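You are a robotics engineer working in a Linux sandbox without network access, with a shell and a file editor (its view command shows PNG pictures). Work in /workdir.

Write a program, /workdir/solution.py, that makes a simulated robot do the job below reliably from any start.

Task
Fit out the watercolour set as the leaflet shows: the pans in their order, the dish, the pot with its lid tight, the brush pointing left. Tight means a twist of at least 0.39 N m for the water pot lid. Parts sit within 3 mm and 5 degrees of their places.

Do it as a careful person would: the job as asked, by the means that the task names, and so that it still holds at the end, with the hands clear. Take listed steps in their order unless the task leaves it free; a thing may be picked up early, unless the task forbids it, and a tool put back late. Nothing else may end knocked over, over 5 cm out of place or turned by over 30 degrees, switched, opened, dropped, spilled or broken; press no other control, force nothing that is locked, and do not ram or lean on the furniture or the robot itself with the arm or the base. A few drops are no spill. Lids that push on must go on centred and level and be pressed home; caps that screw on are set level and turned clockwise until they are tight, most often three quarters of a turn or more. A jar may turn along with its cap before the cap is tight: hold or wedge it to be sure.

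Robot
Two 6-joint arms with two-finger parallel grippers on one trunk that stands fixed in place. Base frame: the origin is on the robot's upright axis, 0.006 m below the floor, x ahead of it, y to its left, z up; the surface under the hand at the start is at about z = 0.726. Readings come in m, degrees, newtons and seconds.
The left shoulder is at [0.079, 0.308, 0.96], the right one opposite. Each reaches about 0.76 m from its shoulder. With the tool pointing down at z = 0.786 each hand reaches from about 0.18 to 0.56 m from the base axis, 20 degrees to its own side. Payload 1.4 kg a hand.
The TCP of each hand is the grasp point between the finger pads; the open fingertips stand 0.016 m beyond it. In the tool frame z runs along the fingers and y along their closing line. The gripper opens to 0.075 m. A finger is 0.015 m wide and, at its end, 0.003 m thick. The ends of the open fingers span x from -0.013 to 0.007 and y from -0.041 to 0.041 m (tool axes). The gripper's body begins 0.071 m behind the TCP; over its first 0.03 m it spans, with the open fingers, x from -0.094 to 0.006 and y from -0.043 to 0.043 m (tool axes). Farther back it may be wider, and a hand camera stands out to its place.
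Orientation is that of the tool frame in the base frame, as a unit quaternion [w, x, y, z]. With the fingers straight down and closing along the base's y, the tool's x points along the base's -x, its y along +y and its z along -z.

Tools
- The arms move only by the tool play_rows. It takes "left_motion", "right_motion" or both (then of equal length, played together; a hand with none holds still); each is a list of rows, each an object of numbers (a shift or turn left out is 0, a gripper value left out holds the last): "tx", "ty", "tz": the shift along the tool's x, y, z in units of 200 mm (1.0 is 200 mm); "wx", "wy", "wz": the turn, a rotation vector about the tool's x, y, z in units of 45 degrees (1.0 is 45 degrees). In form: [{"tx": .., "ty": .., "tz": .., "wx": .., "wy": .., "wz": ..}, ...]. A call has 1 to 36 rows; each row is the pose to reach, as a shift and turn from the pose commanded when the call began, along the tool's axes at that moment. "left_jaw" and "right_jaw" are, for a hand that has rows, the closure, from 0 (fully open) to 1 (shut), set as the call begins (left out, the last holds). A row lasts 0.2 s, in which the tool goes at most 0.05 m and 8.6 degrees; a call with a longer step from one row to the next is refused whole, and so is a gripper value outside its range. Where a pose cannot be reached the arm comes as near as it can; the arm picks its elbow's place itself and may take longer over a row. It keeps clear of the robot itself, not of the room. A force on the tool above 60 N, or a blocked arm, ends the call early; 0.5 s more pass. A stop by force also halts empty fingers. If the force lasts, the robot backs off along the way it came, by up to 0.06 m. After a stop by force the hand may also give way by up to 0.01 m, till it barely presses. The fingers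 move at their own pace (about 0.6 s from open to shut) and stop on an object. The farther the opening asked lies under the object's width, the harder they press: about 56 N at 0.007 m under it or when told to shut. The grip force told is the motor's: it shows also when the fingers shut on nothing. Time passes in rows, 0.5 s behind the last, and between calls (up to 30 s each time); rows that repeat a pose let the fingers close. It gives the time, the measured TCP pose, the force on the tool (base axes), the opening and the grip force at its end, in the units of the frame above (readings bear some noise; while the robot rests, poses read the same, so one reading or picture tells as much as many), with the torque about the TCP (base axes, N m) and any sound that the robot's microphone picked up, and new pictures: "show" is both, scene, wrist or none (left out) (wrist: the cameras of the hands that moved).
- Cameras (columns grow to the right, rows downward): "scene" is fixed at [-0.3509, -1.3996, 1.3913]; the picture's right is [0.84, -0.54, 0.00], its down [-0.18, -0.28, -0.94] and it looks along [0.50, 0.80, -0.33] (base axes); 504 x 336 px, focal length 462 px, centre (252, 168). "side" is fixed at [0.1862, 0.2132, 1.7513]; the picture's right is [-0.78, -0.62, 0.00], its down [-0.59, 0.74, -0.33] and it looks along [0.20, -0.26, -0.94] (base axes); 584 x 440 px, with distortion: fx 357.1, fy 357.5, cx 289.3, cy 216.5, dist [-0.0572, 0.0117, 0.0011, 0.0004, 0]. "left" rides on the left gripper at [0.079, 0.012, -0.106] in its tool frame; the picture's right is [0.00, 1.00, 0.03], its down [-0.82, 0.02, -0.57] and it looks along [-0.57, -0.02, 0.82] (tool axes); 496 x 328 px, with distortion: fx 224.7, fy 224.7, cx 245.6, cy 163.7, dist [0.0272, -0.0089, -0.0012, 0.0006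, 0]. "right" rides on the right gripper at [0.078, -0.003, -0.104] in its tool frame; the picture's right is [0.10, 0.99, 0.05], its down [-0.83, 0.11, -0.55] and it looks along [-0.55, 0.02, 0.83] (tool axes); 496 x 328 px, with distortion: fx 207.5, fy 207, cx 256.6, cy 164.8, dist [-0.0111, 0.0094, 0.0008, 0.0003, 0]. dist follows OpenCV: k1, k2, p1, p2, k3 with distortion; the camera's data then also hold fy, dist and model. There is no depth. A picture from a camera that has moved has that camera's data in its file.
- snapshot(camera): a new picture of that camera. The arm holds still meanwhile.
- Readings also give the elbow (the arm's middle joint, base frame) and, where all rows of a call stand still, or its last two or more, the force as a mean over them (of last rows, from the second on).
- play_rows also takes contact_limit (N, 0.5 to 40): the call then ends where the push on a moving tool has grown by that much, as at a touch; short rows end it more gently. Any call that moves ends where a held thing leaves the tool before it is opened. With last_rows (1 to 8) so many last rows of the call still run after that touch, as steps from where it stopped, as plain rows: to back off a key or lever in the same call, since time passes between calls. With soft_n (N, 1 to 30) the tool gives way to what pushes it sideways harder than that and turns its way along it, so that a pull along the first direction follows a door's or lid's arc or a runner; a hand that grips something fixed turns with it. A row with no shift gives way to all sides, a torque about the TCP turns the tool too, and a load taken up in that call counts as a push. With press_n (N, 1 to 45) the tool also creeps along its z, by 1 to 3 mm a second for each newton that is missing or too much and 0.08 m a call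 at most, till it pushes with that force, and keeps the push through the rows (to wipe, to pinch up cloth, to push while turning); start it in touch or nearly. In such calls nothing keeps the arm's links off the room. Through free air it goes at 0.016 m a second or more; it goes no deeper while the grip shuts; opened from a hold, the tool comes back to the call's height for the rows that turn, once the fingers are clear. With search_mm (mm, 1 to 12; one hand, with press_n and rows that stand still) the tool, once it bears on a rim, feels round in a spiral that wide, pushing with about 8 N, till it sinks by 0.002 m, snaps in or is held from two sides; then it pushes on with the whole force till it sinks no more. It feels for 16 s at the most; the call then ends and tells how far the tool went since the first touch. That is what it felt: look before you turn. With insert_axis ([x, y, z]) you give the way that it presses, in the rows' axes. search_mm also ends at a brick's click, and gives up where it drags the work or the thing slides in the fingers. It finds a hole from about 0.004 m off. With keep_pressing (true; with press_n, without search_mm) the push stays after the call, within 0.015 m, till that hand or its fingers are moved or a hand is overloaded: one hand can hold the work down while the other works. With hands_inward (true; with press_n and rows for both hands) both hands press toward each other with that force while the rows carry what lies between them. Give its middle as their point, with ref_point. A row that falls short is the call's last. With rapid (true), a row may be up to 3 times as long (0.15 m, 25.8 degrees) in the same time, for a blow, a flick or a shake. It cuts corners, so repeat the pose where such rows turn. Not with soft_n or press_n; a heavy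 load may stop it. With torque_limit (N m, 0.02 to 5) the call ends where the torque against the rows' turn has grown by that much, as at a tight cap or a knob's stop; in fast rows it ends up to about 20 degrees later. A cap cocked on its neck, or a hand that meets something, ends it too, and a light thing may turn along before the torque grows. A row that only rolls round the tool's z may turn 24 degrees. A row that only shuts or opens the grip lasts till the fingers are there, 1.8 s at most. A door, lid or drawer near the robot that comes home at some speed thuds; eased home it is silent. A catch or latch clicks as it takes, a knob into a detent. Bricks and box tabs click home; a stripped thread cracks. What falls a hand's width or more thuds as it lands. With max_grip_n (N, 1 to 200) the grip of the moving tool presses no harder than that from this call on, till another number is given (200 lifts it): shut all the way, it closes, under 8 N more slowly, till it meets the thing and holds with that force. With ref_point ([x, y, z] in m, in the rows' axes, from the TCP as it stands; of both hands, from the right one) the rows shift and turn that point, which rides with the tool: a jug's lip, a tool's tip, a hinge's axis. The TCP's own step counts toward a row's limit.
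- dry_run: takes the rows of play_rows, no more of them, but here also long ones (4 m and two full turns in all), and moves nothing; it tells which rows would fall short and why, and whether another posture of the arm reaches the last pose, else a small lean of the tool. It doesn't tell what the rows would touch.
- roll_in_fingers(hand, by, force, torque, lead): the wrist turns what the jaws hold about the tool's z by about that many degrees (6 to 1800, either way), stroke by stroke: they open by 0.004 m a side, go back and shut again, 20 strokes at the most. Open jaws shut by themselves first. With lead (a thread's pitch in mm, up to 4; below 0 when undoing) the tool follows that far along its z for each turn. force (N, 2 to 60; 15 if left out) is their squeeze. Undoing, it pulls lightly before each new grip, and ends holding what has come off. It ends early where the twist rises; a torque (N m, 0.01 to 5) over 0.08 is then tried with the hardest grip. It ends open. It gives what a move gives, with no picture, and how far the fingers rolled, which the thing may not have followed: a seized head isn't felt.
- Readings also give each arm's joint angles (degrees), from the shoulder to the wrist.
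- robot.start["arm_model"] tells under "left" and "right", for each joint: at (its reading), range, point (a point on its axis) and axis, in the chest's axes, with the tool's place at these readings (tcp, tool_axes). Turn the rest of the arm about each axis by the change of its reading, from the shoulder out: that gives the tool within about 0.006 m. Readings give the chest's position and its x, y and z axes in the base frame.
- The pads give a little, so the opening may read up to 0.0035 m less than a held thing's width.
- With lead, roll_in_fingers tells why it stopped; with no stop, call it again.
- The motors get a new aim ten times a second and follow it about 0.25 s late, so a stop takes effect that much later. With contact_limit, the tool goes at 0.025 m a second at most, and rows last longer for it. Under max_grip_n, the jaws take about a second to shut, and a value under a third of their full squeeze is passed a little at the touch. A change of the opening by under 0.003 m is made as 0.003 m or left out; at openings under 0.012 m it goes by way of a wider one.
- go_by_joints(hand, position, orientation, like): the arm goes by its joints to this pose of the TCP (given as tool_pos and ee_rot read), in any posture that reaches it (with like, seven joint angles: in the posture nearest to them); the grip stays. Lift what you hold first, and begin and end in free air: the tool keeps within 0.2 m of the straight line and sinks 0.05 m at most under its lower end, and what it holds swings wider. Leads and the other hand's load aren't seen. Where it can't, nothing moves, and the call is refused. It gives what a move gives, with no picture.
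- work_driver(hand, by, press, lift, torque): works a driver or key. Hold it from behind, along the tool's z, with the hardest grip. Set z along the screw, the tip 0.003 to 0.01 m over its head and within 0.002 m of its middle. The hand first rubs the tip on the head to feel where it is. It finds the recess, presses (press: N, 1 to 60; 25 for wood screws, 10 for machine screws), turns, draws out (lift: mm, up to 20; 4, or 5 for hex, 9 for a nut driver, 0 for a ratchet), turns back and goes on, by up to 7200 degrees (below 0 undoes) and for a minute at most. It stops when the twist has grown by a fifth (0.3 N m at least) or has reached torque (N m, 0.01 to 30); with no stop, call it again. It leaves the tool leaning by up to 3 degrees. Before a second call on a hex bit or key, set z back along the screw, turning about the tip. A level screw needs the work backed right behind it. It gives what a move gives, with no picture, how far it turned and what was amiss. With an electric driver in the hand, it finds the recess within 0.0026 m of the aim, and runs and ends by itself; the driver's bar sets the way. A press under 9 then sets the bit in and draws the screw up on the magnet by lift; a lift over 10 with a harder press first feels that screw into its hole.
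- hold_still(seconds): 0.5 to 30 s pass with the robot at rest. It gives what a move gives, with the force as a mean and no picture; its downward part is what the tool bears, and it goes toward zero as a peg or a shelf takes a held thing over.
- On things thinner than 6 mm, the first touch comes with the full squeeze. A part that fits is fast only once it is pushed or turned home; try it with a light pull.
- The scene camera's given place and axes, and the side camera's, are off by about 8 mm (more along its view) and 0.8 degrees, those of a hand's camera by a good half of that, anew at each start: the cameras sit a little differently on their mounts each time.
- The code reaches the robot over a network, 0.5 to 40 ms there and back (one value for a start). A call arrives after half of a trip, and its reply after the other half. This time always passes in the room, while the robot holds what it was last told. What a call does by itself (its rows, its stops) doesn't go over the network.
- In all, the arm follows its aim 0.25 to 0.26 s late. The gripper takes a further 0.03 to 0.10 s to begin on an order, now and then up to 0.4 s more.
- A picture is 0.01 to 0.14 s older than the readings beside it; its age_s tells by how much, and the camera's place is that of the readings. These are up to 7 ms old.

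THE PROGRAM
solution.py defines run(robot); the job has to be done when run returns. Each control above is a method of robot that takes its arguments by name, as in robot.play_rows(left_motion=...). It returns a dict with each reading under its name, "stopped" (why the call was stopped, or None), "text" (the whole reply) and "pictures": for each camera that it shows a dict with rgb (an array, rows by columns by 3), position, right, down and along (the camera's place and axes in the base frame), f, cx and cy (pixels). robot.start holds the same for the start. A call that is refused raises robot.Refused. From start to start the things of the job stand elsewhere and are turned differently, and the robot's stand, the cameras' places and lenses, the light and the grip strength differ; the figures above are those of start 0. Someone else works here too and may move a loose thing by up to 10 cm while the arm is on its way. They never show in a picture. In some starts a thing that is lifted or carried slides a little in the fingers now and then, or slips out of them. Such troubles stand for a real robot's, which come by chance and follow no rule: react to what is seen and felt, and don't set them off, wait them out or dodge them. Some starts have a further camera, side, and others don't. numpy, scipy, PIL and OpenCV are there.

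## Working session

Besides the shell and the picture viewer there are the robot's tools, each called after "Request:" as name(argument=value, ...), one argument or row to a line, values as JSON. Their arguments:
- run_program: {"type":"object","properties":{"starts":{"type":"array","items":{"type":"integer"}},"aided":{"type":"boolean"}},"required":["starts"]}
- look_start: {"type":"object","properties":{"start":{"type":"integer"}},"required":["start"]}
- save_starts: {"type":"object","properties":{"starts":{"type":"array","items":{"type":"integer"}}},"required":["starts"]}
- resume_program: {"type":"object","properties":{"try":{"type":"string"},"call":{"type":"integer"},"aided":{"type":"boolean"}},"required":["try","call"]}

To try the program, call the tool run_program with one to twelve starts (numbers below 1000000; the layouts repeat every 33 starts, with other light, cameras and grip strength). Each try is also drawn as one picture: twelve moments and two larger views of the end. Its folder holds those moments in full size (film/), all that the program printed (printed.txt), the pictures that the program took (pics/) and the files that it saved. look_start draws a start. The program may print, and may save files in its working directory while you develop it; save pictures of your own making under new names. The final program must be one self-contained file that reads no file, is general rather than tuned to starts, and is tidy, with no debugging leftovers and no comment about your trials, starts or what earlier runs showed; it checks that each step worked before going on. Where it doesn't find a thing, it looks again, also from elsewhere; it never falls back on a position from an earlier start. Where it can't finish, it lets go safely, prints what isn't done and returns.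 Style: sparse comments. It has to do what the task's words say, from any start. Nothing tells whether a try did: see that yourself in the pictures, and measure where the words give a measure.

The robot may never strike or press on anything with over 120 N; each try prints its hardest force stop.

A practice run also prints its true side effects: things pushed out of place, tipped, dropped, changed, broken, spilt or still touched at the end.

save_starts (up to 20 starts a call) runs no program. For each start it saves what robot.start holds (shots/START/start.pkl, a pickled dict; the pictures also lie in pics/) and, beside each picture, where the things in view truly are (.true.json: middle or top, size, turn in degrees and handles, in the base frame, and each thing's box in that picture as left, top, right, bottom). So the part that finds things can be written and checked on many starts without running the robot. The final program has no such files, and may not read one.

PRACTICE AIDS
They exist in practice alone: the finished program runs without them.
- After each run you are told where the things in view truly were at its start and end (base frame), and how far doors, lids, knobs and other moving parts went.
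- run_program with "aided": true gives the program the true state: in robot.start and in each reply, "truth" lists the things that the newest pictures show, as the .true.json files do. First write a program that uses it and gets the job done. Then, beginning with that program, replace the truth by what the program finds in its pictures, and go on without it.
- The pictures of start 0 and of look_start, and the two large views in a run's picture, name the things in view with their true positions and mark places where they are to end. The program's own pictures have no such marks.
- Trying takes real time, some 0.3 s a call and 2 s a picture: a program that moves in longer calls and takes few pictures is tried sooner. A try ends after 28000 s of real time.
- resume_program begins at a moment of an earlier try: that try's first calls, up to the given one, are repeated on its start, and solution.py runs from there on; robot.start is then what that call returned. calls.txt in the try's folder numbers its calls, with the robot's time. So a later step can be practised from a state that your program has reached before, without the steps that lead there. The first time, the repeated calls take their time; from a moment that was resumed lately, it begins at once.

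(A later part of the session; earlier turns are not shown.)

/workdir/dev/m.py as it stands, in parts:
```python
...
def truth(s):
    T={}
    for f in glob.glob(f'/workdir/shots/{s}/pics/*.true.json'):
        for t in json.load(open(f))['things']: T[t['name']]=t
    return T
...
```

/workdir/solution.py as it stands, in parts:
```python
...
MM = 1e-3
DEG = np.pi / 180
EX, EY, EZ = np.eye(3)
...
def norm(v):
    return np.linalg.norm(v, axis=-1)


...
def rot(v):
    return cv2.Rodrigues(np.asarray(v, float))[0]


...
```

```bash
cd /workdir/dev; cat src/30_edges.py src/40_shapes.py src/50_detect.py
```

```text
# ---------------------------------------------------------------- edge fitting
# An edge model has one row per sample: point, tangent, direction to the inner side,
# the change of colour on going inward (zero: any), and a label.

DARKER, LIGHTER, ANY = -np.ones(3) / 3, np.ones(3) / 3, np.zeros(3)


def edges(points, tangent, inward, change, label=0):
    out = np.zeros((len(points), 13))
    out[:, :3], out[:, 3:6], out[:, 6:9], out[:, 9:12], out[:, 12] = points, tangent, inward, change, label
    return out


def line(a, b, inward, change, step, label=0, trim=0.0):
    a, b = np.asarray(a, float), np.asarray(b, float)
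    along, length = unit(b - a), norm(b - a) - 2 * trim
    n = max(1, int(round(length / step)))
    return edges(a + np.outer(trim + (np.arange(n) + 0.5) / n * length, along), along, inward, change, label)


def ring(centre, radius, change, n=36, label=0):
    a = np.arange(n) * 2 * np.pi / n
    out = np.column_stack([np.cos(a), np.sin(a), 0 * a])
    return edges(np.asarray(centre) + radius * out, np.cross(EZ, out), -out, change, label)


def rectangle(centre, hx, hy, change, step, label=0, trim=0.0):
    corners = np.asarray(centre) + np.array([[hx, hy, 0], [-hx, hy, 0], [-hx, -hy, 0], [hx, -hy, 0]])
    return np.vstack([line(corners[i], corners[(i + 1) % 4], inward, change, step, label, trim)
                      for i, inward in enumerate((-EY, EX, EY, -EX))])


def facing(model, eye):
    """How squarely an upright outer wall at each sample faces the eye (below 0: away from it)."""
    return -np.sum(model[:, 6:9] * unit(eye - model[:, :3]), 1)


def scaled(model, k):
    model = np.vstack(model) if isinstance(model, list) else model.copy()
    model[:, :3] *= k
    return model


def drawn(view, model, T):
    """Where the samples fall in the picture, their normals there, and which can be seen."""
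    C = inv(view.T) @ T
    P = apply(C, model[:, :3])
    uv = view.lens(P)
    along = unit(view.lens(P + 1e-4 * model[:, 3:6] @ C[:3, :3].T) - uv)
    inward = view.lens(P + 1e-4 * model[:, 6:9] @ C[:3, :3].T) - uv
    normal = along[:, ::-1] * [1, -1]
    normal *= np.where(np.sum(normal * inward, 1) < 0, -1, 1)[:, None]
    return uv, normal, view.sees(uv, 3) & (P[:, 2] > 0.03)


def find_edges(view, model, T, reach):
    """For each sample the offset (pixels) to the likeliest edge along its normal, and that edge's strength."""
    uv, normal, seen = drawn(view, model, T)
    steps = np.arange(-np.ceil(2 * reach) - 2, np.ceil(2 * reach) + 3) / 2
    grid = uv[:, None] + steps[:, None] * normal[:, None]
    side = normal[:, None, ::-1] * [1, -1]
    colour = sum(view.sample(grid + k * side) for k in (-1, 0, 1)) / 3
    change, steps = colour[:, 2:] - colour[:, :-2], steps[1:-1]
    response = np.where(model[:, 9:12].any(1)[:, None], np.einsum("nkc,nc->nk", change, model[:, 9:12]),
                        norm(change) / 1.7)
    response /= colour.mean((1, 2))[:, None] + 30
    left, mid, right = response[:, :-2], response[:, 1:-1], response[:, 2:]
    peaks = np.where((mid >= left) & (mid > right), np.maximum(mid, 0), 0)
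    k = np.argmax(peaks * np.exp(-0.5 * (steps[1:-1] / (0.7 * reach)) ** 2), 1)
    i = np.arange(len(k))
    bend = np.minimum(left[i, k] - 2 * mid[i, k] + right[i, k], -1e-6)
    offset = steps[1:-1][k] + np.clip(0.25 * (left[i, k] - right[i, k]) / bend, -0.5, 0.5)
    return uv, normal, offset, peaks[i, k] * seen, seen


def sweep(view, model, T, moves):
    """How well the model matches the picture when shifted by each of the moves."""
    uv, normal, seen = drawn(view, model, T)
    near = (np.abs(uv - view.c) < [view.w * 0.62, view.h * 0.62]).all(1)
    near &= np.cumsum(near) % max(1, near.sum() // 130) == 0
    if near.sum() < 5:
        return np.zeros(len(moves))
    model, normal = model[near], normal[near]
    if not hasattr(view, "slopes"):
        soft = cv2.GaussianBlur(view.soft, (0, 0), 0.8)
        level = cv2.blur(soft.mean(2), (7, 7))[..., None] + 30
        view.slopes = [cv2.Sobel(soft, cv2.CV_32F, *d) / 8 / level for d in ((1, 0), (0, 1))]
    uv = view.project(apply(T, model[:, :3])[None] + moves[:, None])
    change = sum(view.sample(uv, view.slopes[k]) * normal[:, k, None].astype(np.float32) for k in (0, 1))
    response = np.where(model[:, 9:12].any(1), np.einsum("mnc,nc->mn", change, model[:, 9:12]), norm(change) / 2.5)
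    return (np.tanh(response / 0.06) * view.sees(uv)).mean(1)


class Fit:
    def __init__(self, T, support, count, data=None):
        self.T, self.support, self.count, self.data = T, support, count, data


def fit_pose(view, shape, T, sigma, search=0.0, turns=(0,), lifts=(0,), prior=None, reaches=(3, 2, 1.5)):
    """Fit shape(eye), an edge model, to the picture; sigma tells how far its pose may lie from the prior."""
    prior = T if prior is None else prior
    model_at = lambda T: shape(apply(inv(T), view.T[:3, 3]))
    if search:
        model = model_at(T)
        seen = drawn(view, model, T)[2]
        middle = apply(T, model[seen, :3].mean(0)) if seen.any() else T[:3, 3]
        sight = middle - view.T[:3, 3]
        step = max(1.5 * norm(sight) / view.f[0], search / 16)
        span = np.arange(-np.ceil(search / step), np.ceil(search / step) + 1) * step
        moves = np.array([(x, y, 0) for x in span for y in span if np.hypot(x, y) <= search + step / 2])
        moves = np.vstack([moves + unit(sight) * lift for lift in lifts])
        best = -np.inf
        for start in [shift(middle) @ turn(EZ * a) @ shift(-middle) @ T for a in turns]:
            score = sweep(view, model_at(start), start, moves) - 0.02 * (norm(moves) / search) ** 2
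            if score.max() > best:
                best, T = score.max(), shift(moves[score.argmax()]) @ start
    weight_prior = 1 / np.asarray(sigma, float) ** 2
    for reach in reaches:
        model = model_at(T)
        uv, normal, offset, strength, seen = find_edges(view, model, T, reach)
        good = strength > 0.012
        if good.sum() < 8:
            return Fit(T, 0.0, 0)
        P, normal, target = model[good, :3], normal[good], (uv + offset[:, None] * normal)[good]
        trust = np.minimum(strength[good] / 0.07, 1.0)
        for _ in range(4):
            W = apply(T, P)
            now = view.project(W)
            error = np.sum((target - now) * normal, 1)
            J = np.column_stack([np.sum((view.project(W + 1e-5 * e) - now) * normal, 1) for e in np.eye(3)]) / 1e-5
            J = np.hstack([J, np.cross(W - T[:3, 3], J)])
            w = trust / (1 + (error / (0.35 * reach)) ** 2) / 0.6 ** 2
            d = np.linalg.solve(J.T @ (J * w[:, None]) + np.diag(weight_prior),
                                J.T @ (w * error) - weight_prior * gap_between(prior, T))
            T = nudge(T, d)
        error = error - J @ d
    agree = (np.abs(error) < 0.9) & (trust > 0.3)
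    return Fit(T, agree.sum() / max(seen.sum(), 1), int(agree.sum()), (model[good], normal, target, error, trust))
# ---------------------------------------------------------------- shapes (mm, at scale 1)

FINGER_OUTER = np.array([[6.3, 2.3, 16], [6.4, 3.4, 10], [6.7, 5.07, 0], [6.85, 6.23, -8], [7, 7.75, -14],
                         [7.2, 12.24, -25], [7.5, 17.33, -38], [7.7, 21, -48], [7.7, 22, -64]])
FINGER_INNER = np.array([[6.3, 0, 16], [-5.4, 0, 16], [-9.4, 0, 12], [-19.6, 0, 0], [-28.2, 0, -14],
                         [-37.4, 0, -28], [-60, 0, -45], [-95, 0, -52]])

HOLDER_X, HOLDER_Y, HOLDER_Z = 135.0, 84.75, 21.0
POCKET_PITCH, POCKET_X, POCKET_Y, POCKET_ROW = 31.87, 14.0, 21.72, 50.15
DISH_SEAT, DISH_SEAT_R = (-53.1, -17.4), 26.7
POT_SEAT, POT_SEAT_R = (53.1, -17.4), 21.8


def finger_outlines(gap):
    for side in (-1, 1):
        yield side, *[(part + [0, gap / 2 / MM, 0]) * [1, side, 1] for part in (FINGER_OUTER, FINGER_INNER)]


def finger_shape(gap):
    parts = []
    for side, outer, inner in finger_outlines(gap):
        parts += [line(outer[i], outer[i + 1], -side * EY, DARKER, norm(outer[i] - outer[i + 1]) / 5) for i in range(6)]
        parts += [line(inner[i], inner[i + 1], side * EY, DARKER, norm(inner[i] - inner[i + 1]) / 4) for i in range(5)]
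        parts.append(edges([(outer[0] + inner[0]) / 2] * 4, EY, -EZ, DARKER))
    return scaled(parts, MM)


def blank(view, points, margin=2):
    """Mark the part of the picture that these points cover as hidden."""
    hull = cv2.convexHull(np.rint(view.project(points)).astype(np.int32))
    cv2.fillConvexPoly(view.free, hull, 0)
    cv2.polylines(view.free, [hull], True, 0, 2 * margin)


def blank_gripper(view, tool, gap):
    for _, outer, inner in finger_outlines(gap):
        blank(view, apply(tool, np.vstack([outer[:5], inner]) * MM))
        blank(view, apply(tool, np.vstack([outer[4:], inner[4:]]) * MM))
    wide = gap / 2 / MM + 26
    blank(view, apply(tool, np.array(list(itertools.product((-90, 8), (-wide, wide), (-63, -95)))) * MM))


def pocket_middle(i):
    return np.array([(i - 3.5) * POCKET_PITCH, POCKET_ROW, 0])


def holder_shape(eye, k):
    """The holder's frame lies in its top face, with the pockets toward +y and the dish toward -x."""
    top = rectangle((0, 0, 0), HOLDER_X, HOLDER_Y, ANY, 5, 20, 3)
    wall = facing(top, eye / k)
    foot = top[wall > 0.03]
    foot[:, 2], foot[:, 9:12], foot[:, 12] = -HOLDER_Z, DARKER, 21
    top[wall > 0, 9:12] = LIGHTER
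    parts = [top[(wall < -0.02) | (wall > 0.25)], foot]
    parts += [rectangle(pocket_middle(i), POCKET_X, POCKET_Y, DARKER, 5, i, 3) for i in range(8)]
    parts += [ring((*DISH_SEAT, 0), DISH_SEAT_R, DARKER, 36, 8), ring((*POT_SEAT, 0), POT_SEAT_R, DARKER, 36, 9)]
    return scaled(parts, k)


WHITER = np.array([0.15, 0.15, 0.7])
PAN_X, PAN_Y, PAN_Z, PAN_RIM = 13.4, 21.15, 13.8, 1.85
DISH_R, DISH_Z = 26.0, 17.3
LID_R, LID_Z = 21.45, 12.5
POT_R, POT_Z = 21.15, 48.0
POT_PROFILE = np.array([[-3, 18.0], [-8, 19.3], [-14, 20.6], [-20, 21.15], [-30, 21.15], [-38, 20.4], [-46, 18.5]])
BRUSH_R = 5.55
BRUSH_PROFILE = np.array([[-96.3, 0.2], [-88, 3.0], [-80, 4.8], [-72, 5.5], [-65.5, 5.2], [-35, BRUSH_R],
                          [45, BRUSH_R], [70, 4.3], [96.3, 2.4]])
BOARD_X, BOARD_Y, BOARD_Z = 125.0, 337.5, 8.8


def pan_shape(eye, k, ink=-WHITER):
    top = rectangle((0, 0, 0), PAN_X, PAN_Y, WHITER, 2.2, 1, 2)
    wall = facing(top, eye / k)
    top[wall > 0, 2], top[wall > 0, 12] = -PAN_Z, 2
    return scaled([top, rectangle((0, 0, 0), PAN_X - PAN_RIM, PAN_Y - PAN_RIM, ink, 1.6, 0, 1.5)], k)


def dish_shape(eye, k):
    return scaled([ring((0, 0, -0.5), 22.2, -WHITER, 60), ring((0, 0, -1), DISH_R, WHITER, 60, 1)], k)


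def lid_shape(eye, k, change=DARKER):
    rim = ring((0, 0, -0.3), LID_R, change, 72)
    near = facing(rim, eye / k) > 0
    rim[near, 2], rim[near, 12] = -LID_Z, 1
    return scaled(rim, k)


def pot_shape(eye, k):
    eye, teal = eye / k, (-1.0, 0.3, 0.6)
    rim = ring((0, 0, -1.5), 18.0, teal, 40, 1)
    parts = [ring((0, 0, -1), 14.3, DARKER, 48), rim[facing(rim, eye) < -0.1]]
    for z in np.arange(-9, -46, -2.0):
        below, r, above = np.interp([1.5 - z, -z, -1.5 - z], -POT_PROFILE[:, 0], POT_PROFILE[:, 1])
        flare = (above - below) / 3
        c = (r + flare * (eye[2] - z)) / max(norm(eye[:2]), 1e-6)
        for side in (-1, 1) if abs(c) < 0.9 else ():
            out = rot(EZ * (np.arctan2(eye[1], eye[0]) + side * np.arccos(c)))[:, 0]
            point, normal = r * out + z * EZ, unit(out - flare * EZ)
            parts.append(edges([point], unit(np.cross(normal, eye - point)), -normal, teal, 2))
    return scaled(parts, k)


def brush_shape(eye, k):
    """The brush's x runs from the hair to the end of the handle."""
    toward, red = unit(eye * [0, 1, 1]), (0.5, -0.9, -0.1)
    across = np.cross(EX, toward)
    parts = []
    for xs, change, label in ((np.arange(-32, 94, 3.0), red, 0), (np.arange(-92, -67, 3.0), DARKER, 1)):
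        radius = np.interp(xs, *BRUSH_PROFILE.T)
        parts += [edges(np.outer(xs, EX) + np.outer(radius * side, across), EX, -side * across, change, label)
                  for side in (-1, 1)]
    for a in np.linspace(-0.8, 0.8, 7):
        out = np.cos(a) * toward + np.sin(a) * across
        for x, radius, inward, change in ((-35, BRUSH_R, EX, red), (-65.5, 5.2, -EX, DARKER), (96.3, 1, -EX, red)):
            parts.append(edges([x * EX + radius * out], np.cross(EX, out), inward, change, 2))
    return scaled(parts, k)


def board_shape(eye, k):
    top = rectangle((0, 0, 0), BOARD_X, BOARD_Y, (1.0, -0.3, -0.2), 8, 0, 5)
    top[facing(top, eye / k) > 0, 2] = -BOARD_Z / 2
    return scaled(top, k)
# ---------------------------------------------------------------- finding things

def redness(image):
    return np.log((image[..., 0] + 8) / (image[..., 1] + 8))


def refine_holder(view, T, k):
    """Pull the outline onto the picture from far off, then try the inner edges both ways round."""
    def outline(eye):
        model = holder_shape(eye, k)
        model = model[(model[:, 12] == 21) | (model[:, 12] == 20) & ~model[:, 9:12].any(1)]
        model[:, 9:12] = (0.55, -1.0, 0.0)
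        return model

    loose = np.r_[[30 * MM] * 3, [5 * DEG] * 3]
    T = fit_pose(view, outline, T, loose / 4, reaches=(14, 10, 7, 5)).T
    fits = [fit_pose(view, lambda eye: holder_shape(eye, k), T @ turn(EZ * a), loose, search=8 * MM,
                     reaches=(4, 3, 3, 2, 1.5)) for a in (0, np.pi)]
    return max(fits, key=lambda fit: fit.support)


def whole_holder(fit):
    """Both round seats have to agree, or the fit could be a pocket off."""
    if fit.support < 0.68 or fit.count < 150:
        return False
    model, _, _, error, trust = fit.data
    return all(np.sum((model[:, 12] == seat) & (np.abs(error) < 0.9) & (trust > 0.3)) >= 12 for seat in (8, 9))


def find_holder(view, z, k):
    cell = 6 * MM
    xs, ys = np.arange(0.05, 0.85, cell), np.arange(-0.55, 0.55, cell)
    image, valid = view.plan(shift(0, 0, z), xs, ys)
    if valid.sum() < 500:
        return None
    red, light = redness(image), image.mean(2)
    pale = np.median(red[valid & (light >= np.percentile(light[valid], 92))])
    brown = (np.clip((red - np.clip(pale, -0.05, 0.12) - 0.11) / 0.08, -1, 1) * valid).astype(np.float32)
    X, Y = np.meshgrid(*[np.arange(-32, 33) * cell] * 2)
    found = []
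    for a in np.arange(0, 180, 5) * DEG:
        out = np.maximum(np.abs(X * np.cos(a) + Y * np.sin(a)) - HOLDER_X * k,
                         np.abs(Y * np.cos(a) - X * np.sin(a)) - HOLDER_Y * k)
        kernel = (out < 0) - 1.0 * ((out > 8 * MM) & (out < 32 * MM))
        score = cv2.filter2D(brown, -1, kernel.astype(np.float32), borderType=cv2.BORDER_CONSTANT)
        i, j = np.unravel_index(score.argmax(), score.shape)
        found.append((score[i, j] / np.abs(kernel).sum(), pose(rot(EZ * a), (xs[j], ys[i], z))))
    for score, T in sorted(found, key=lambda f: -f[0])[:3]:
        if score > 0.25:
            fit = refine_holder(view, T, k)
            if whole_holder(fit):
                return fit
    return None
```

```bash
cd /workdir/dev; cat src/60_hand.py exp1.py dbg.py m.py show.py ed.py
```

```text
# ---------------------------------------------------------------- hands

OPEN = 0.075
# How far an arm's errors may go: joint zeros, base shift, base turn, sag, stretch of the workspace, tool turn.
ERROR_SPREAD = np.r_[[1.8 * DEG] * 6, [7 * MM] * 3, [0.4 * DEG] * 3, [2.3 * DEG] * 3, [0.6 * MM] * 9, [0.2 * DEG] * 3]


class Trouble(Exception):
    """A step didn't work out."""


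class Hand:
    """One arm. Poses are true poses: the readings corrected by the errors learnt from the pictures."""

    def __init__(self, robot, name):
        self.robot, self.name, self.reply = robot, name, robot.start
        chest = pose(np.array(robot.start["chest axes"], float).T, robot.start["chest position"])
        self.chain = Chain(robot.start["arm_model"][name], chest)
        self.side = np.sign(self.chain.base[1])
        self.errors = np.zeros(len(ERROR_SPREAD))
        self.command = self.reading
        self.mount = inv(self.reading) @ View(robot.start["pictures"][name]).T
        self.load, self.hold = None, None

    @property
    def reading(self):
        return pose(from_quaternion(self.reply[self.name + "_ee_rot"]), self.reply[self.name + "_tool_pos"])

    @property
    def gap(self):
        return self.reply[self.name + "_finger_gap"]

    @property
    def T(self):
        return self.true(self.reading)

    def error_basis(self, read):
        q = self.chain.solve(read)[0]
        J, joints = self.chain.jacobian(q), self.chain.walk(q)[1]
        lever = norm((joints[4] - joints[1:4])[:, :2]) / 0.3
        place = (read[:3, 3] - [0.4, 0.15 * self.side, 0.8]) / 0.1
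        return np.hstack([J, np.eye(6), J[:, 1:4] * lever, np.kron(np.eye(6, 3), place),
                          np.vstack([np.zeros((3, 3)), read[:3, :3]])])

    def true(self, read):
        return nudge(read, self.error_basis(read) @ self.errors)

    def read(self, T):
        read = T
        for _ in range(3):
            read = nudge(T, -self.error_basis(read) @ self.errors)
        return read

    def room(self, T):
        rough = self.chain.solve(T)[1]
        return rough if rough < -0.5 else self.chain.solve(self.read(T))[1]

    def bearing(self, p):
        return np.arctan2(p[1] - self.chain.base[1], p[0] - self.chain.base[0])

    def facing(self, p, pitch=0.0, roll=0.0):
        """The tool at p, pointing down, leaning outward by pitch and rolled about its own axis."""
        return pose(rot(EZ * self.bearing(p)) @ rot(-EY * pitch) @ rot(EZ * roll) @ DOWN, p)

    def raised(self, T, by):
        """T lifted, and drawn in as far as the reach demands."""
        inward = -rot(EZ * self.bearing(T[:3, 3]))[:, 0]
        tries = [shift(EZ * by + inward * back) @ T for back in np.arange(0, 0.2, 3 * MM)]
        return next((A for A in tries if self.room(A) > 2 * DEG), tries[0])

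    def play(self, reads, opening=None, **options):
        """Command these readings, one a row. Returns why the call was stopped, if it was."""
        if opening is not None:
            options[self.name + "_jaw"] = float(np.clip(1 - opening / OPEN, 0, 1))
        for first in range(0, len(reads), 36):
            steps = [inv(self.command) @ read for read in reads[first:first + 36]]
            rows = [dict(zip(("tx", "ty", "tz", "wx", "wy", "wz"),
                             np.r_[D[:3, 3] / 0.2, rotvec(D) / (45 * DEG)].tolist())) for D in steps]
            self.reply = self.robot.play_rows(**{self.name + "_motion": rows}, **options)
            self.command = pose(squared(self.command @ steps[-1]), apply(self.command, steps[-1][:3, 3]))
            lag = gap_between(self.reading, self.command)
            if self.reply["stopped"] or norm(lag[:3]) > 0.03 or norm(lag[3:]) > 8 * DEG:
                self.command = self.reading
                return self.reply["stopped"] or "fell short"
        return None

    def between(self, A, B, pace):
        d = gap_between(A, B)
        n = int(max(1, np.ceil(norm(d[:3]) / pace), np.ceil(norm(d[3:]) / (7.5 * DEG))))
        return [nudge(A, d * (i + 1) / n) for i in range(n)]

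    def glide(self, T, pace=0.015, **options):
        return self.play(self.between(self.command, self.read(T), pace), **options)

    def step(self, d, pace=0.004, **options):
        """Shift and turn the command by d, as far as the arm reaches."""
        d = np.r_[d, np.zeros(6 - len(d))]
        for share in (1, 0.6, 0.3, 0):
            goal = self.read(nudge(self.true(self.command), d * share))
            if self.chain.solve(goal)[1] > 0:
                break
        return self.play(self.between(self.command, goal, pace), **options)

    def set_jaw(self, opening, rows=2, **options):
        self.play([self.command] * rows, opening, **options)

    def swing_to(self, T, **options):
        """Go through free air by the joints, with the height changing evenly."""
        start, goal = self.command, self.read(T)
        q0, q1 = self.chain.solve(start)[0], self.chain.solve(goal)[0]
        path = [start]
        for t in np.linspace(0, 1, 121)[1:-1]:
            A = self.chain.walk(q0 + (q1 - q0) * t)[0]
            level = shift(0, 0, start[2, 3] + (goal[2, 3] - start[2, 3]) * t - A[2, 3]) @ A
            path.append(level if self.chain.solve(level)[1] > 1 * DEG else A)
        path.append(goal)
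        rows = [start]
        for here, ahead in zip(path[1:], path[2:] + [None]):
            d = None if ahead is None else gap_between(rows[-1], ahead)
            if d is None or norm(d[:3]) > 0.035 or norm(d[3:]) > 7.5 * DEG:
                rows += self.between(rows[-1], here, 0.04)
        return self.play(rows[1:], **options)

    def look(self):
        view = View(self.robot.snapshot(camera=self.name)["pictures"][self.name])
        view.hand, view.reading, view.gap = self, self.reading, self.gap
        return self.locate(view)

    def locate(self, view):
        view.tool = self.true(view.reading)
        view.T = view.tool @ self.mount
        view.free[:] = 1
        blank_gripper(view, view.tool, view.gap)
        return view

    def learn_mount(self, views):
        """Find how the camera sits from the fingers' outline, which stays sharp in the mean of the views."""
        view = View(dict(self.robot.start["pictures"][self.name], rgb=np.mean([v.rgb for v in views], 0)))
        view.T = self.mount
        model = finger_shape(np.mean([v.gap for v in views]))
        moves = np.array(list(itertools.product(np.arange(-12, 13) * MM, repeat=3)))
        T = shift(moves[sweep(view, model, np.eye(4), moves).argmax()])
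        fit = fit_pose(view, lambda eye: model, T, np.r_[[4 * MM] * 3, [0.3 * DEG] * 3])
        if fit.support > 0.7:
            self.mount = inv(fit.T) @ self.mount
        return fit.support > 0.7


def learn_errors(hands, sightings, holder, k):
    """Fit both arms' errors, the holder's pose and the set's scale to sightings of the holder.

    A sighting is a hand, its reading, and the camera's pose in the holder's frame, in model units."""
    n = len(ERROR_SPREAD)
    bases = [hand.error_basis(reading) * ERROR_SPREAD for hand, reading, _ in sightings]
    units = np.r_[[MM] * 3, [DEG] * 3]

    def unpack(x):
        return nudge(holder, x[:6] * units), MM * (1 + x[6] / 100), dict(zip(hands, x[7:].reshape(-1, n)))

    def misfit(x):
        H, scale, errors = unpack(x)
        out = [x[7:], [x[6] / 3], H[:2, 2] / (2 * DEG)]
        for (hand, reading, eye), basis in zip(sightings, bases):
            tool = H @ pose(eye, eye[:3, 3] * scale) @ inv(hand.mount)
            d = gap_between(nudge(reading, basis @ errors[hand]), tool) / units / np.repeat([0.9, 0.2], 3)
            d /= max(1, norm(eye[:3, 3]) / 250) ** 2
            out.append(d / (1 + d @ d / 25) ** 0.4)
        return np.concatenate(out)

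    x = np.concatenate([np.zeros(6), [(k / MM - 1) * 100]] + [hand.errors / ERROR_SPREAD for hand in hands])
    holder, k, errors = unpack(least_squares(misfit, x, method="lm", max_nfev=25 * len(x), xtol=1e-4).x)
    for hand in hands:
        hand.errors = errors[hand] * ERROR_SPREAD
    return holder, k
def aimed(hand, target, distance, roll, pitch):
    sight = unit([-0.3, 0, 0.95])
    for more in np.arange(0, 50, 5) * DEG:
        T = hand.facing(target, pitch + more, roll) @ shift(-hand.mount[:3, 3] - distance * sight)
        if hand.room(T) > 5 * DEG and T[2,3]>target[2]+0.06: return T
def settle(hand, T, tol=0.5*MM, n=5):
    for i in range(n):
        d = gap_between(hand.T, T)
        if norm(d[:3]) < tol and norm(d[3:])<1*DEG: break
        hand.step(d * np.repeat([0.7, 0.5], 3))
def run(robot):
    hands = [Hand(robot, n) for n in ('left', 'right')]
    TT = {t['name']: t for t in robot.start['truth']}
    views = []; k = MM
    park = lambda h: h.swing_to(h.facing(np.r_[h.chain.base[:2] + [0.22, h.side * 0.08], 0.96]))
    for h in hands: park(h)
    for h in hands:
        vs = []
        for bearing, radial, z, pitch in ((10, 0.2, 0.95, -12), (20, 0.36, 1.0, 15), (-12, 0.40, 1.0, 20), (-28, 0.30, 1.03, 10), (-42, 0.42, 1.0, 20), (-50, 0.28, 0.98, 0)):
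            T = h.facing(np.r_[(h.chain.base + radial * rot(EZ * bearing * DEG * h.side)[:, 0])[:2], z], pitch * DEG)
            note(h.name, h.room(T) / DEG)
            h.swing_to(T, opening=OPEN); vs.append(h.look())
        park(h)
        note('mount', h.learn_mount(vs)); views += [h.locate(v) for v in vs]
    S = []
    def add(v, f): e = inv(f.T) @ v.T; S.append((v.hand, v.reading, pose(e, e[:3, 3] / k)))
    for v in views:
        f = find_holder(v, 0.75, k); note(f and f.support)
        if f: add(v, f); H = f.T
    H, k = learn_errors(hands, S, H, k); note(H[:3, 3] * 1000, heading(H) / DEG, slope(H) / DEG, k * 1e5)
    for h in hands:
        for dist, roll, pitch in ((0.33, 0, 0), (0.27, -55, 0), (0.22, -30, 10), (0.2, 0, 0), (0.22, 40, 15), (0.26, 70, 0)):
            T = aimed(h, H[:3, 3], dist, roll * DEG, pitch * DEG)
            if T is None: note('skip'); continue
            h.swing_to(T); v = h.look()
            f = fit_pose(v, lambda e: holder_shape(e, k), H, U * [10, 10, 10, 3, 3, 3], search=0.012, reaches=(5, 4, 3, 2, 1.5))
            note(f.support, gap_between(H, f.T) / U)
            if not whole_holder(f): f = find_holder(v, H[2, 3], k)
            if f: add(v, f); H, k = learn_errors(hands, S, H, k)
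        note(H[:3, 3] * 1000, heading(H) / DEG, slope(H) / DEG, k * 1e5)
        h.glide(h.raised(h.T, 0.04), 0.04); park(h)
    t = TT['walnut paint holder']; off = H[:3, 3] - [*t['centre'][:2], t['foot_top_z'][0] + 21 * k]
    L, h = hands
    def holder(v):
        nonlocal H
        f = fit_pose(v, lambda e: holder_shape(e, k), H, U * [5, 5, 5, 2, 2, 2], search=0.008); note('holder', f.support, gap_between(H, f.T) / U)
        if f.support > 0.5: H = f.T
    def status(tag):
        note(tag, 'F', h.reply['right_contact_force'], h.reply['right_ft_torque'], 'gap', h.gap * 1000, 'lag', gap_between(h.reading, h.command) / U, 'call', robot.n,
             [(t['name'][-6:], t['centre'], t['yaw'], t['tilt']) for t in robot.truth if 'pot' in t['name'] or 'holder' in t['name']])
    for name, shape, depth, top, down in (('water pot', pot_shape, 24, POT_Z, 22), ('water pot lid', lid_shape, 9, None, 14)):
        t = TT[name]; O = shift(np.r_[t['centre'][:2], t['foot_top_z'][1]] + off)
        grasp = lambda: h.facing(O[:3, 3] + EZ * (16 - depth) * MM, 0, 60 * DEG)
        h.swing_to(h.raised(grasp(), 0.1), opening=0.066)
        for up in (0.05, 0.03, 0.0, 0.0):
            h.glide(h.raised(grasp(), up)); settle(h, h.raised(grasp(), up), 1 * MM); v = h.look()
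            f = fit_pose(v, lambda e: shape(e, k), O, U * [8, 8, 2, .3, .3, .1], search=0.012 if up > 0.04 else 0.003); note(name, f.support, gap_between(O, f.T) / U); O = f.T
        hold = inv(h.T) @ O; hold[1, 3] = 0
        h.set_jaw(0, 4); h.look(); status('gripped')
        h.glide(h.raised(h.T, 0.08 if top else 0.1))
        if top is None: top = pot_top + LID_Z
        def goal(z):
            p = apply(H, np.r_[POT_SEAT, top + z] * k); T = h.facing(p, 0, 60 * DEG)
            return pose(T, p - T[:3, :3] @ hold[:3, 3])
        v = h.look(); f = fit_pose(v, lambda e: shape(e, k), h.T @ hold, U * [2, 2, 1, .3, .3, .1]); note('hold', f.support, gap_between(hold, inv(h.T) @ f.T) / U); hold = inv(h.T) @ f.T
        h.swing_to(goal(25)); holder(h.look())
        h.glide(goal(4)); holder(h.look()); settle(h, goal(3)); holder(h.look()); settle(h, goal(3))
        for i in range(down // 3 + 1):
            h.step(-EZ * 0.003); holder(h.look()); note('at', gap_between(goal(0), h.T) / U); status('down')
        pot_top = top + gap_between(goal(0), h.T)[2] / k
        if 'lid' in name:
            for i in range(12):
                c = (h.T @ hold)[:3, 3]; C = h.true(h.command)
                h.glide(shift(c - EZ * 0.0001) @ turn(-EZ * 13 * DEG) @ shift(-c) @ C); h.look(); note('at', gap_between(goal(0), h.T) / U); status('turn')
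            for i in range(2):
                h.reply = robot.roll_in_fingers(hand='right', by=400, force=40, torque=0.5, lead=3); h.command = h.reading; h.look(); status('roll')
        h.set_jaw(0.06); h.glide(h.raised(h.T, 0.06)); h.look(); status('free')
    h.swing_to(h.facing(apply(H, np.r_[POT_SEAT, 60] * k) + [-0.06, -0.05, 0], 40 * DEG)); holder(h.look())


# ---- development only
import pickle as _pickle, time as _time, traceback as _tb
np.set_printoptions(precision=2, suppress=True, linewidth=200)
_LOG, _TXT = [], []
U = np.array([MM] * 3 + [DEG] * 3)
def note(*a):
    _TXT.append('#%d ' % (len(_LOG) - 1) + ' '.join(' '.join(('%.3g' % x if isinstance(x, float) else str(x)).split()) for x in a))
_look = Hand.look
def _look2(self):
    v = _look(self)
    v.rec = dict(png=cv2.imencode('.png', v.rgb)[1], hand=self.name, reading=v.reading, gap=v.gap, T=v.T, tool=v.tool, fits=[],
                 reply={k: x for k, x in self.reply.items() if k not in ('pictures', 'text')}, cmd=self.command)
    _LOG.append(v.rec)
    return v
Hand.look = _look2
_fit = fit_pose
def fit_pose(view, shape, T, *a, **k):
    f = _fit(view, shape, T, *a, **k)
    if hasattr(view, 'rec'):
        uv, _, seen = drawn(view, shape(apply(inv(f.T), view.T[:3, 3])), f.T)
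        view.rec['fits'].append((uv[seen].astype(np.float32), f.support, f.T, T))
    return f
class _Spy:
    def __init__(s, r): s._r = r; s.n = 0
    def __getattr__(s, n):
        a = getattr(s._r, n)
        if n in ('start', 'Refused'): return a
        def call(**k):
            r = a(**k); s.n += 1
            if r.get('truth'): s.truth = r['truth']
            extra = [l for l in r['text'].split('\n') if not l.startswith(('left_', 'right_', 'time', 'chest', 'taken', 'left joints', 'right joints', 'truth'))]
            if r['stopped'] or extra: note('CALL', s.n, n, r['stopped'], ' | '.join(extra)[:400])
            return r
        return call
_run = run
def run(robot):
    t = _time.time()
    try: _run(_Spy(robot))
    except Exception: note(_tb.format_exc()); print(_tb.format_exc()[-600:])
    note('real time', _time.time() - t, 'cpu', _time.process_time())
    _pickle.dump([dict(robot.start)] + _LOG, open('log.pkl', 'wb'))
    open('notes.txt', 'w').write('\n'.join(_TXT) + '\n')
import pickle, numpy as np, cv2, sys
def load(s): return pickle.load(open(f'/workdir/shots/{s}/start.pkl','rb'))
def save(n,im): cv2.imwrite(f'/workdir/dev/{n}.png',im[...,::-1] if im.ndim==3 else im)
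def grid(ims,c):
    h=max(i.shape[0] for i in ims); w=max(i.shape[1] for i in ims)
    r=(len(ims)+c-1)//c
    o=np.zeros((r*h,c*w,3),np.uint8)
    for k,i in enumerate(ims):
        if i.ndim==2: i=np.dstack([i]*3)
        o[k//c*h:k//c*h+i.shape[0],k%c*w:k%c*w+i.shape[1]]=i
    return o
import json,glob
def truth(s):
    T={}
    for f in glob.glob(f'/workdir/shots/{s}/pics/*.true.json'):
        for t in json.load(open(f))['things']: T[t['name']]=t
    return T
np.set_printoptions(precision=3,suppress=True,linewidth=170)
def src(*names):
    return '\n\n'.join(open(f).read() for f in sorted(glob.glob('/workdir/dev/src/*.py')) if not names or any(n in f for n in names))
for _f in sorted(glob.glob('/workdir/dev/src/*.py')): exec(compile(open(_f).read(),_f,'exec'))
def log(run): return pickle.load(open(glob.glob(f'/workdir/runs/{run}*/log.pkl')[0],'rb'))
def u8(a): return np.clip(a,0,255).astype(np.uint8)
def readT(r,h): return pose(from_quaternion(r[h+'_ee_rot']),r[h+'_tool_pos'])
def zoom(im,c,half,k,marks=(),gain=1.0):
    hx,hy=(half,half) if np.isscalar(half) else half
    M=np.array([[k,0,(hx-c[0])*k],[0,k,(hy-c[1])*k]],float)
    o=u8(cv2.warpAffine(im,M,(int(2*hx*k),int(2*hy*k)),flags=cv2.INTER_CUBIC)*gain)
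    for uv,col in marks:
        for p in np.reshape(uv,(-1,2)):
            if np.abs(p).max()<5000: cv2.circle(o,tuple(np.rint((M@np.r_[p,1])*16).astype(int).tolist()),18,col,-1,cv2.LINE_AA,4)
    return o
def label(im,t):
    cv2.putText(im,str(t),(3,14),0,0.5,(0,0,0),3); cv2.putText(im,str(t),(3,14),0,0.5,(255,255,0),1); return im
def gridlines(im,xs,ys,step=0.01):
    for a,ax in ((xs,0),(ys,1)):
        for g in np.arange(np.ceil(min(a)/step),np.floor(max(a)/step)+1)*step:
            i=int(np.argmin(abs(a-g)))
            if ax==0: im[::4,i]=(255,0,0); cv2.putText(im,'%d'%round(g*1000),(i+1,10),0,0.35,(0,0,255))
            else: im[i,::4]=(255,0,0); cv2.putText(im,'%d'%round(g*1000),(1,i-1),0,0.35,(0,0,255))
    return im
U=np.array([MM]*3+[DEG]*3)
def calviews(run):
    L=log(run); out=[]
    for h in('left','right'):
        rs=[r for r in L[1:] if r['hand']==h]
        op=[r for r in rs if r[h+'_finger_gap']>0.074]
        pic=dict(op[0]['pictures'][h]); pic['rgb']=u8(np.mean([r['pictures'][h]['rgb'] for r in op if r['tag']!='holder'],0))
        v=View(pic); v.T=inv(readT(op[0],h))@v.T; g=op[0][h+'_finger_gap']
        mv=np.array(list(itertools.product(*[np.arange(-10,11)*MM]*3)))
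        T=shift(mv[sweep(v,finger_shape(g),np.eye(4),mv).argmax()])
        f=fit_pose(v,lambda e:finger_shape(g),T,U*[4,4,4,.3,.3,.3]); M=inv(f.T)@v.T
        for r in rs:
            u=View(r['pictures'][h]); u.tool=readT(r,h); u.T=u.tool@M; u.M=M; u.r=r; u.hand=h; u.tag=r['tag']; u.gap=r[h+'_finger_gap']
            blank_gripper(u,u.tool,u.gap); out.append(u)
    return L[0],out
def scale_of(s): return truth(s)['watercolour work board']['size'][0]/0.675
def rundir(run): return sorted(glob.glob(f'/workdir/runs/*{run}'))[-1]
def recs(run):
    L=pickle.load(open(rundir(run)+'/log.pkl','rb')); return L[0],L[1:]
def mkview(st,r):
    v=View(dict(st['pictures'][r['hand']],rgb=cv2.imdecode(r['png'],1))); v.T=r['T']; v.tool=r['tool']; v.gap=r['gap']; v.reading=r['reading']; blank_gripper(v,v.tool,v.gap); return v
def note(*a): pass
# show.py RUN idx,idx,a-b [zoom half-width] [n = no marks] -> dev/a.png
from m import *
st,L=recs(sys.argv[1]); idx=[]
for t in sys.argv[2].split(','):
    a=[int(x) for x in t.split('-')]; idx+=range(a[0],a[-1]+1)
z=int(sys.argv[3]) if len(sys.argv)>3 else 0; o=[]
cols=[(255,255,0),(0,255,255),(255,0,255),(0,255,0)]
for i in idx:
    if i>=len(L): break
    r=L[i]; v=mkview(st,r); mk=[(f[0],cols[j%4]) for j,f in enumerate(r['fits'][-4:])] if len(sys.argv)<5 else []
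    o.append(label(zoom(v.rgb,v.project(apply(v.tool,[0,0,0.016])),(z,z*0.75),210/z,mk) if z else zoom(v.rgb,(248,150),(248,150),0.9,mk),'%d %s'%(i,r['hand'][0])))
save('a',grid(o,min(4,len(o))))
def sub(path,*pairs):
    path=path if '/' in path else __import__('glob').glob('/workdir/dev/src/*%s*'%path)[0]
    s=open(path).read()
    for a,b in zip(pairs[::2],pairs[1::2]):
        assert s.count(a)==1,(s.count(a),a)
        s=s.replace(a,b)
    open(path,'w').write(s)
```

```bash
cd /workdir/dev; rm -f hf.pkl hf2.pkl cal.pkl; df -h /workdir | tail -1; ls ../runs; ls ../shots/3 ../shots/3/pics; python3 -c "
from m import *
for s in (0,3,12):
  T=truth(s)
  for n,t in T.items():
    if 'pan' not in n: print(s,n,{k:v for k,v in t.items() if k not in ('name','box')})
" | cut -c1-260
```

```text
/dev/vda        252G  1.7G   80G   3% /
003_start0
004_start1
005_start3
005_start5
005_start8
005_start9
006_start8
007_start8
../shots/3:
pics
start.pkl

../shots/3/pics:
000_left.json
000_left.png
000_left.true.json
000_right.json
000_right.png
000_right.true.json
000_scene.json
000_scene.png
000_scene.true.json
000_side.json
000_side.png
000_side.true.json
0 walnut paint holder {'centre': [0.452, -0.096, 0.752], 'size': [0.259, 0.163, 0.033], 'yaw': -30.0, 'tilt': 0, 'foot_top_z': [0.735, 0.768]}
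0 mixing dish {'centre': [0.415, -0.289, 0.741], 'size': [0.05, 0.05, 0.017], 'yaw': -68.0, 'tilt': 16, 'foot_top_z': [0.724, 0.758]}
0 water pot {'centre': [0.386, -0.424, 0.75], 'size': [0.041, 0.041, 0.046], 'yaw': -176.0, 'tilt': 0, 'foot_top_z': [0.726, 0.773]}
0 red paint brush {'centre': [0.638, -0.337, 0.749], 'size': [0.185, 0.011, 0.011], 'yaw': 85.0, 'tilt': 0, 'foot_top_z': [0.744, 0.755]}
0 water pot lid {'centre': [0.546, -0.369, 0.741], 'size': [0.042, 0.042, 0.012], 'yaw': 166.0, 'tilt': 0, 'foot_top_z': [0.735, 0.747]}
0 watercolour work board {'centre': [0.561, -0.112, 0.738], 'size': [0.649, 0.241, 0.022], 'yaw': -95.0, 'tilt': 0, 'foot_top_z': [0.726, 0.749]}
0 small blue t-shirt {'centre': [0.596, -0.587, 0.761], 'corners': [[0.566, -0.483, 0.732], [0.491, -0.56, 0.74], [0.609, -0.698, 0.735], [0.696, -0.619, 0.728]], 'top_z': 0.847, 'own_corners': [[0.528, -0.58, 0.728], [0.584, -0.584, 0.728], [0.617, -0.682, 0.
3 walnut paint holder {'centre': [0.447, -0.086, 0.745], 'size': [0.262, 0.165, 0.034], 'yaw': -180.0, 'tilt': 0, 'foot_top_z': [0.728, 0.762]}
3 mixing dish {'centre': [0.404, -0.247, 0.736], 'size': [0.051, 0.051, 0.017], 'yaw': 113.0, 'tilt': 0, 'foot_top_z': [0.728, 0.745]}
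3 water pot {'centre': [0.398, -0.365, 0.751], 'size': [0.041, 0.041, 0.047], 'yaw': -120.0, 'tilt': 0, 'foot_top_z': [0.728, 0.775]}
3 red paint brush {'centre': [0.594, -0.312, 0.743], 'size': [0.187, 0.011, 0.011], 'yaw': -104.0, 'tilt': 0, 'foot_top_z': [0.737, 0.748]}
3 water pot lid {'centre': [0.511, -0.32, 0.734], 'size': [0.042, 0.042, 0.012], 'yaw': 129.0, 'tilt': 0, 'foot_top_z': [0.728, 0.74]}
3 watercolour work board {'centre': [0.551, -0.075, 0.731], 'size': [0.655, 0.243, 0.022], 'yaw': -104.0, 'tilt': 0, 'foot_top_z': [0.72, 0.742]}
3 watercolour leaflet {'centre': [0.775, -0.177, 0.851], 'size': [0.417, 0.191, 0.264], 'yaw': -105.0, 'tilt': 0, 'foot_top_z': [0.72, 0.983]}
3 small blue t-shirt {'centre': [0.513, -0.55, 0.754], 'corners': [[0.499, -0.443, 0.725], [0.414, -0.508, 0.733], [0.509, -0.662, 0.729], [0.607, -0.597, 0.721]], 'top_z': 0.84, 'own_corners': [[0.447, -0.533, 0.721], [0.502, -0.546, 0.721], [0.519, -0.648, 0
12 walnut paint holder {'centre': [0.437, -0.014, 0.741], 'size': [0.266, 0.167, 0.034], 'yaw': 171.0, 'tilt': 0, 'foot_top_z': [0.723, 0.758]}
12 mixing dish {'centre': [0.413, -0.137, 0.732], 'size': [0.051, 0.051, 0.017], 'yaw': 111.0, 'tilt': 0, 'foot_top_z': [0.723, 0.741]}
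12 water pot {'centre': [0.429, -0.261, 0.747], 'size': [0.042, 0.042, 0.047], 'yaw': 31.0, 'tilt': 0, 'foot_top_z': [0.723, 0.771]}
12 red paint brush {'centre': [0.606, -0.189, 0.738], 'size': [0.19, 0.011, 0.011], 'yaw': -99.0, 'tilt': 0, 'foot_top_z': [0.733, 0.744]}
12 water pot lid {'centre': [0.511, -0.216, 0.73], 'size': [0.043, 0.043, 0.012], 'yaw': -83.0, 'tilt': 0, 'foot_top_z': [0.723, 0.736]}
12 watercolour work board {'centre': [0.544, 0.047, 0.726], 'size': [0.665, 0.247, 0.023], 'yaw': -99.0, 'tilt': 0, 'foot_top_z': [0.715, 0.738]}
12 small blue t-shirt {'centre': [0.543, -0.429, 0.749], 'corners': [[0.521, -0.324, 0.721], [0.441, -0.395, 0.728], [0.548, -0.541, 0.724], [0.641, -0.469, 0.716]], 'top_z': 0.835, 'own_corners': [[0.476, -0.418, 0.717], [0.532, -0.426, 0.716], [0.557, -0.526
12 watercolour leaflet {'centre': [0.778, -0.052, 0.84], 'size': [0.397, 0.182, 0.251], 'yaw': -99.0, 'tilt': 0, 'foot_top_z': [0.715, 0.966]}
```

View /workdir/start0/pics/000_side.png

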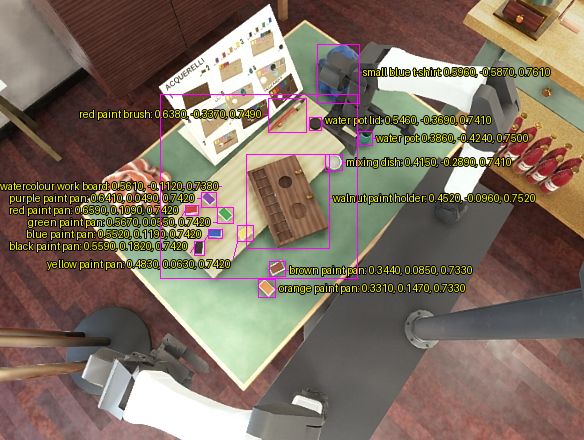

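```bash
cd /workdir/dev; cat src/*.py exp1.py dbg.py > ../solution.py; python3 -c "
from m import *
for s in range(20):
  T=truth(s); t=T['walnut paint holder']; a=t['yaw']*DEG; c=np.array(t['centre'])
  o=[]
  for sg in (1,):
    p=c+rot(EZ*a)@np.array([53.1*sg,-17.4*sg,0])*MM
    o.append((p[:2].round(2),round(norm(p[:2]-[.06,.3]),2),round(norm(p[:2]-[.06,-.3]),2)))
  print(s,t['yaw'],t['tilt'],o)
"
```

```text
0 -30.0 0 [(array([ 0.49, -0.14]), np.float64(0.61), np.float64(0.46))]
1 -88.0 4 [(array([ 0.32, -0.18]), np.float64(0.54), np.float64(0.29))]
2 168.0 4 [(array([ 0.39, -0.12]), np.float64(0.54), np.float64(0.38))]
3 -180.0 0 [(array([ 0.39, -0.07]), np.float64(0.5), np.float64(0.41))]
4 81.0 0 [(array([ 0.46, -0.04]), np.float64(0.52), np.float64(0.47))]
5 -82.0 0 [(array([0.46, 0.07]), np.float64(0.46), np.float64(0.54))]
6 -168.0 0 [(array([ 0.44, -0.05]), np.float64(0.52), np.float64(0.45))]
7 160.0 3 [(array([0.35, 0.03]), np.float64(0.39), np.float64(0.44))]
8 178.0 0 [(array([ 0.35, -0.13]), np.float64(0.52), np.float64(0.34))]
9 71.0 0 [(array([ 0.54, -0.04]), np.float64(0.59), np.float64(0.55))]
10 16.0 0 [(array([0.6 , 0.05]), np.float64(0.59), np.float64(0.64))]
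11 -97.0 0 [(array([0.5 , 0.05]), np.float64(0.51), np.float64(0.56))]
12 171.0 0 [(array([0.39, 0.01]), np.float64(0.44), np.float64(0.45))]
13 -12.0 0 [(array([ 0.42, -0.19]), np.float64(0.61), np.float64(0.38))]
14 -98.0 4 [(array([ 0.4 , -0.02]), np.float64(0.47), np.float64(0.45))]
15 -86.0 0 [(array([0.45, 0.  ]), np.float64(0.49), np.float64(0.49))]
16 -18.0 0 [(array([0.45, 0.01]), np.float64(0.49), np.float64(0.5))]
17 30.0 0 [(array([ 0.51, -0.14]), np.float64(0.63), np.float64(0.48))]
18 -5.0 0 [(array([ 0.5, -0. ]), np.float64(0.54), np.float64(0.53))]
19 -3.0 0 [(array([0.51, 0.05]), np.float64(0.51), np.float64(0.56))]
```

Request:
run_program(
  starts=[41,74],
  aided=true,
)

```text
start 41: the program ran to its end; ended at 199 s after 183 calls; force stops 0; side effects: none; picture: runs/008_start41/film.png
truly, at the start (base frame, m): walnut paint holder middle [0.404, -0.146, 0.753], turned 178.0 degrees; yellow paint pan middle [0.421, 0.217, 0.743], turned 13.0 degrees; orange paint pan middle [0.385, 0.166, 0.743], turned -84.0 degrees; red paint pan middle [0.491, 0.237, 0.743], turned -61.0 degrees; purple paint pan middle [0.487, 0.151, 0.743], turned 79.0 degrees; blue paint pan middle [0.566, 0.104, 0.743], turned 68.0 degrees; green paint pan middle [0.375, 0.065, 0.743], turned 57.0 degrees; brown paint pan middle [0.469, 0.103, 0.743], turned 59.0 degrees; black paint pan middle [0.57, 0.17, 0.743], turned 73.0 degrees; mixing dish middle [0.385, -0.308, 0.744], turned -127.0 degrees; water pot middle [0.35, -0.38, 0.76], turned -59.0 degrees; red paint brush middle [0.583, -0.322, 0.751], turned -91.0 degrees; water pot lid middle [0.457, -0.344, 0.742], turned 60.0 degrees; watercolour work board middle [0.483, -0.086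, 0.738], turned -91.0 degrees; small blue t-shirt middle [0.541, -0.56, 0.761], its own corners (two of the hem, then the upper outer ends) [[0.473, -0.555, 0.728], [0.529, -0.559, 0.728], [0.565, -0.656, 0.727], [0.488, -0.475, 0.732]], the middle of its top edge [0.633, -0.571, 0.728], 21% lying open
truly, at the end (base frame, m): walnut paint holder middle [0.404, -0.146, 0.753], turned 178.0 degrees; yellow paint pan middle [0.421, 0.217, 0.743], turned 13.0 degrees; orange paint pan middle [0.385, 0.166, 0.743], turned -84.0 degrees; red paint pan middle [0.491, 0.237, 0.743], turned -61.0 degrees; purple paint pan middle [0.487, 0.15, 0.743], turned 79.0 degrees; blue paint pan middle [0.566, 0.104, 0.743], turned 68.0 degrees; green paint pan middle [0.375, 0.064, 0.743], turned 57.0 degrees; brown paint pan middle [0.469, 0.103, 0.743], turned 59.0 degrees; black paint pan middle [0.57, 0.17, 0.743], turned 73.0 degrees; mixing dish middle [0.385, -0.308, 0.744], turned -127.0 degrees; water pot middle [0.349, -0.128, 0.768], turned -78.0 degrees; red paint brush middle [0.583, -0.322, 0.751], turned -91.0 degrees; water pot lid middle [0.349, -0.128, 0.793], turned -60.0 degrees; watercolour work board middle [0.483, -0.086, 0.738], turned -91.0 degrees; watercolour leaflet middle [0.737, -0.161, 0.854], turned -93.0 degrees

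start 74: the program ran to its end; ended at 203 s after 184 calls; force stops 0; side effects: none; picture: runs/008_start74/film.png
truly, at the start (base frame, m): walnut paint holder middle [0.404, -0.146, 0.753], turned 178.0 degrees; yellow paint pan middle [0.421, 0.217, 0.743], turned 13.0 degrees; orange paint pan middle [0.385, 0.166, 0.743], turned -84.0 degrees; red paint pan middle [0.491, 0.237, 0.743], turned -61.0 degrees; purple paint pan middle [0.487, 0.151, 0.743], turned 79.0 degrees; blue paint pan middle [0.566, 0.104, 0.743], turned 68.0 degrees; green paint pan middle [0.375, 0.065, 0.743], turned 57.0 degrees; brown paint pan middle [0.469, 0.103, 0.743], turned 59.0 degrees; black paint pan middle [0.57, 0.17, 0.743], turned 73.0 degrees; mixing dish middle [0.385, -0.308, 0.744], turned -127.0 degrees; water pot middle [0.35, -0.38, 0.76], turned -59.0 degrees; red paint brush middle [0.583, -0.322, 0.751], turned -91.0 degrees; water pot lid middle [0.457, -0.344, 0.742], turned 60.0 degrees; watercolour work board middle [0.483, -0.086, 0.738], turned -91.0 degrees; watercolour leaflet middle [0.737, -0.161, 0.854], turned -93.0 degrees
truly, at the end (base frame, m): walnut paint holder middle [0.405, -0.147, 0.753], turned 178.0 degrees; yellow paint pan middle [0.422, 0.217, 0.743], turned 13.0 degrees; orange paint pan middle [0.385, 0.165, 0.743], turned -84.0 degrees; red paint pan middle [0.491, 0.237, 0.743], turned -61.0 degrees; purple paint pan middle [0.487, 0.15, 0.743], turned 79.0 degrees; blue paint pan middle [0.566, 0.104, 0.743], turned 68.0 degrees; green paint pan middle [0.375, 0.064, 0.743], turned 57.0 degrees; brown paint pan middle [0.469, 0.103, 0.743], turned 59.0 degrees; black paint pan middle [0.571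, 0.17, 0.743], turned 73.0 degrees; mixing dish middle [0.385, -0.308, 0.744], turned -127.0 degrees; water pot middle [0.35, -0.128, 0.768], turned -42.0 degrees; red paint brush middle [0.583, -0.322, 0.751], turned -91.0 degrees; water pot lid middle [0.35, -0.128, 0.793], turned -62.0 degrees; watercolour work board middle [0.483, -0.086, 0.738], turned -91.0 degrees; watercolour leaflet middle [0.737, -0.161, 0.854], turned -93.0 degrees
```

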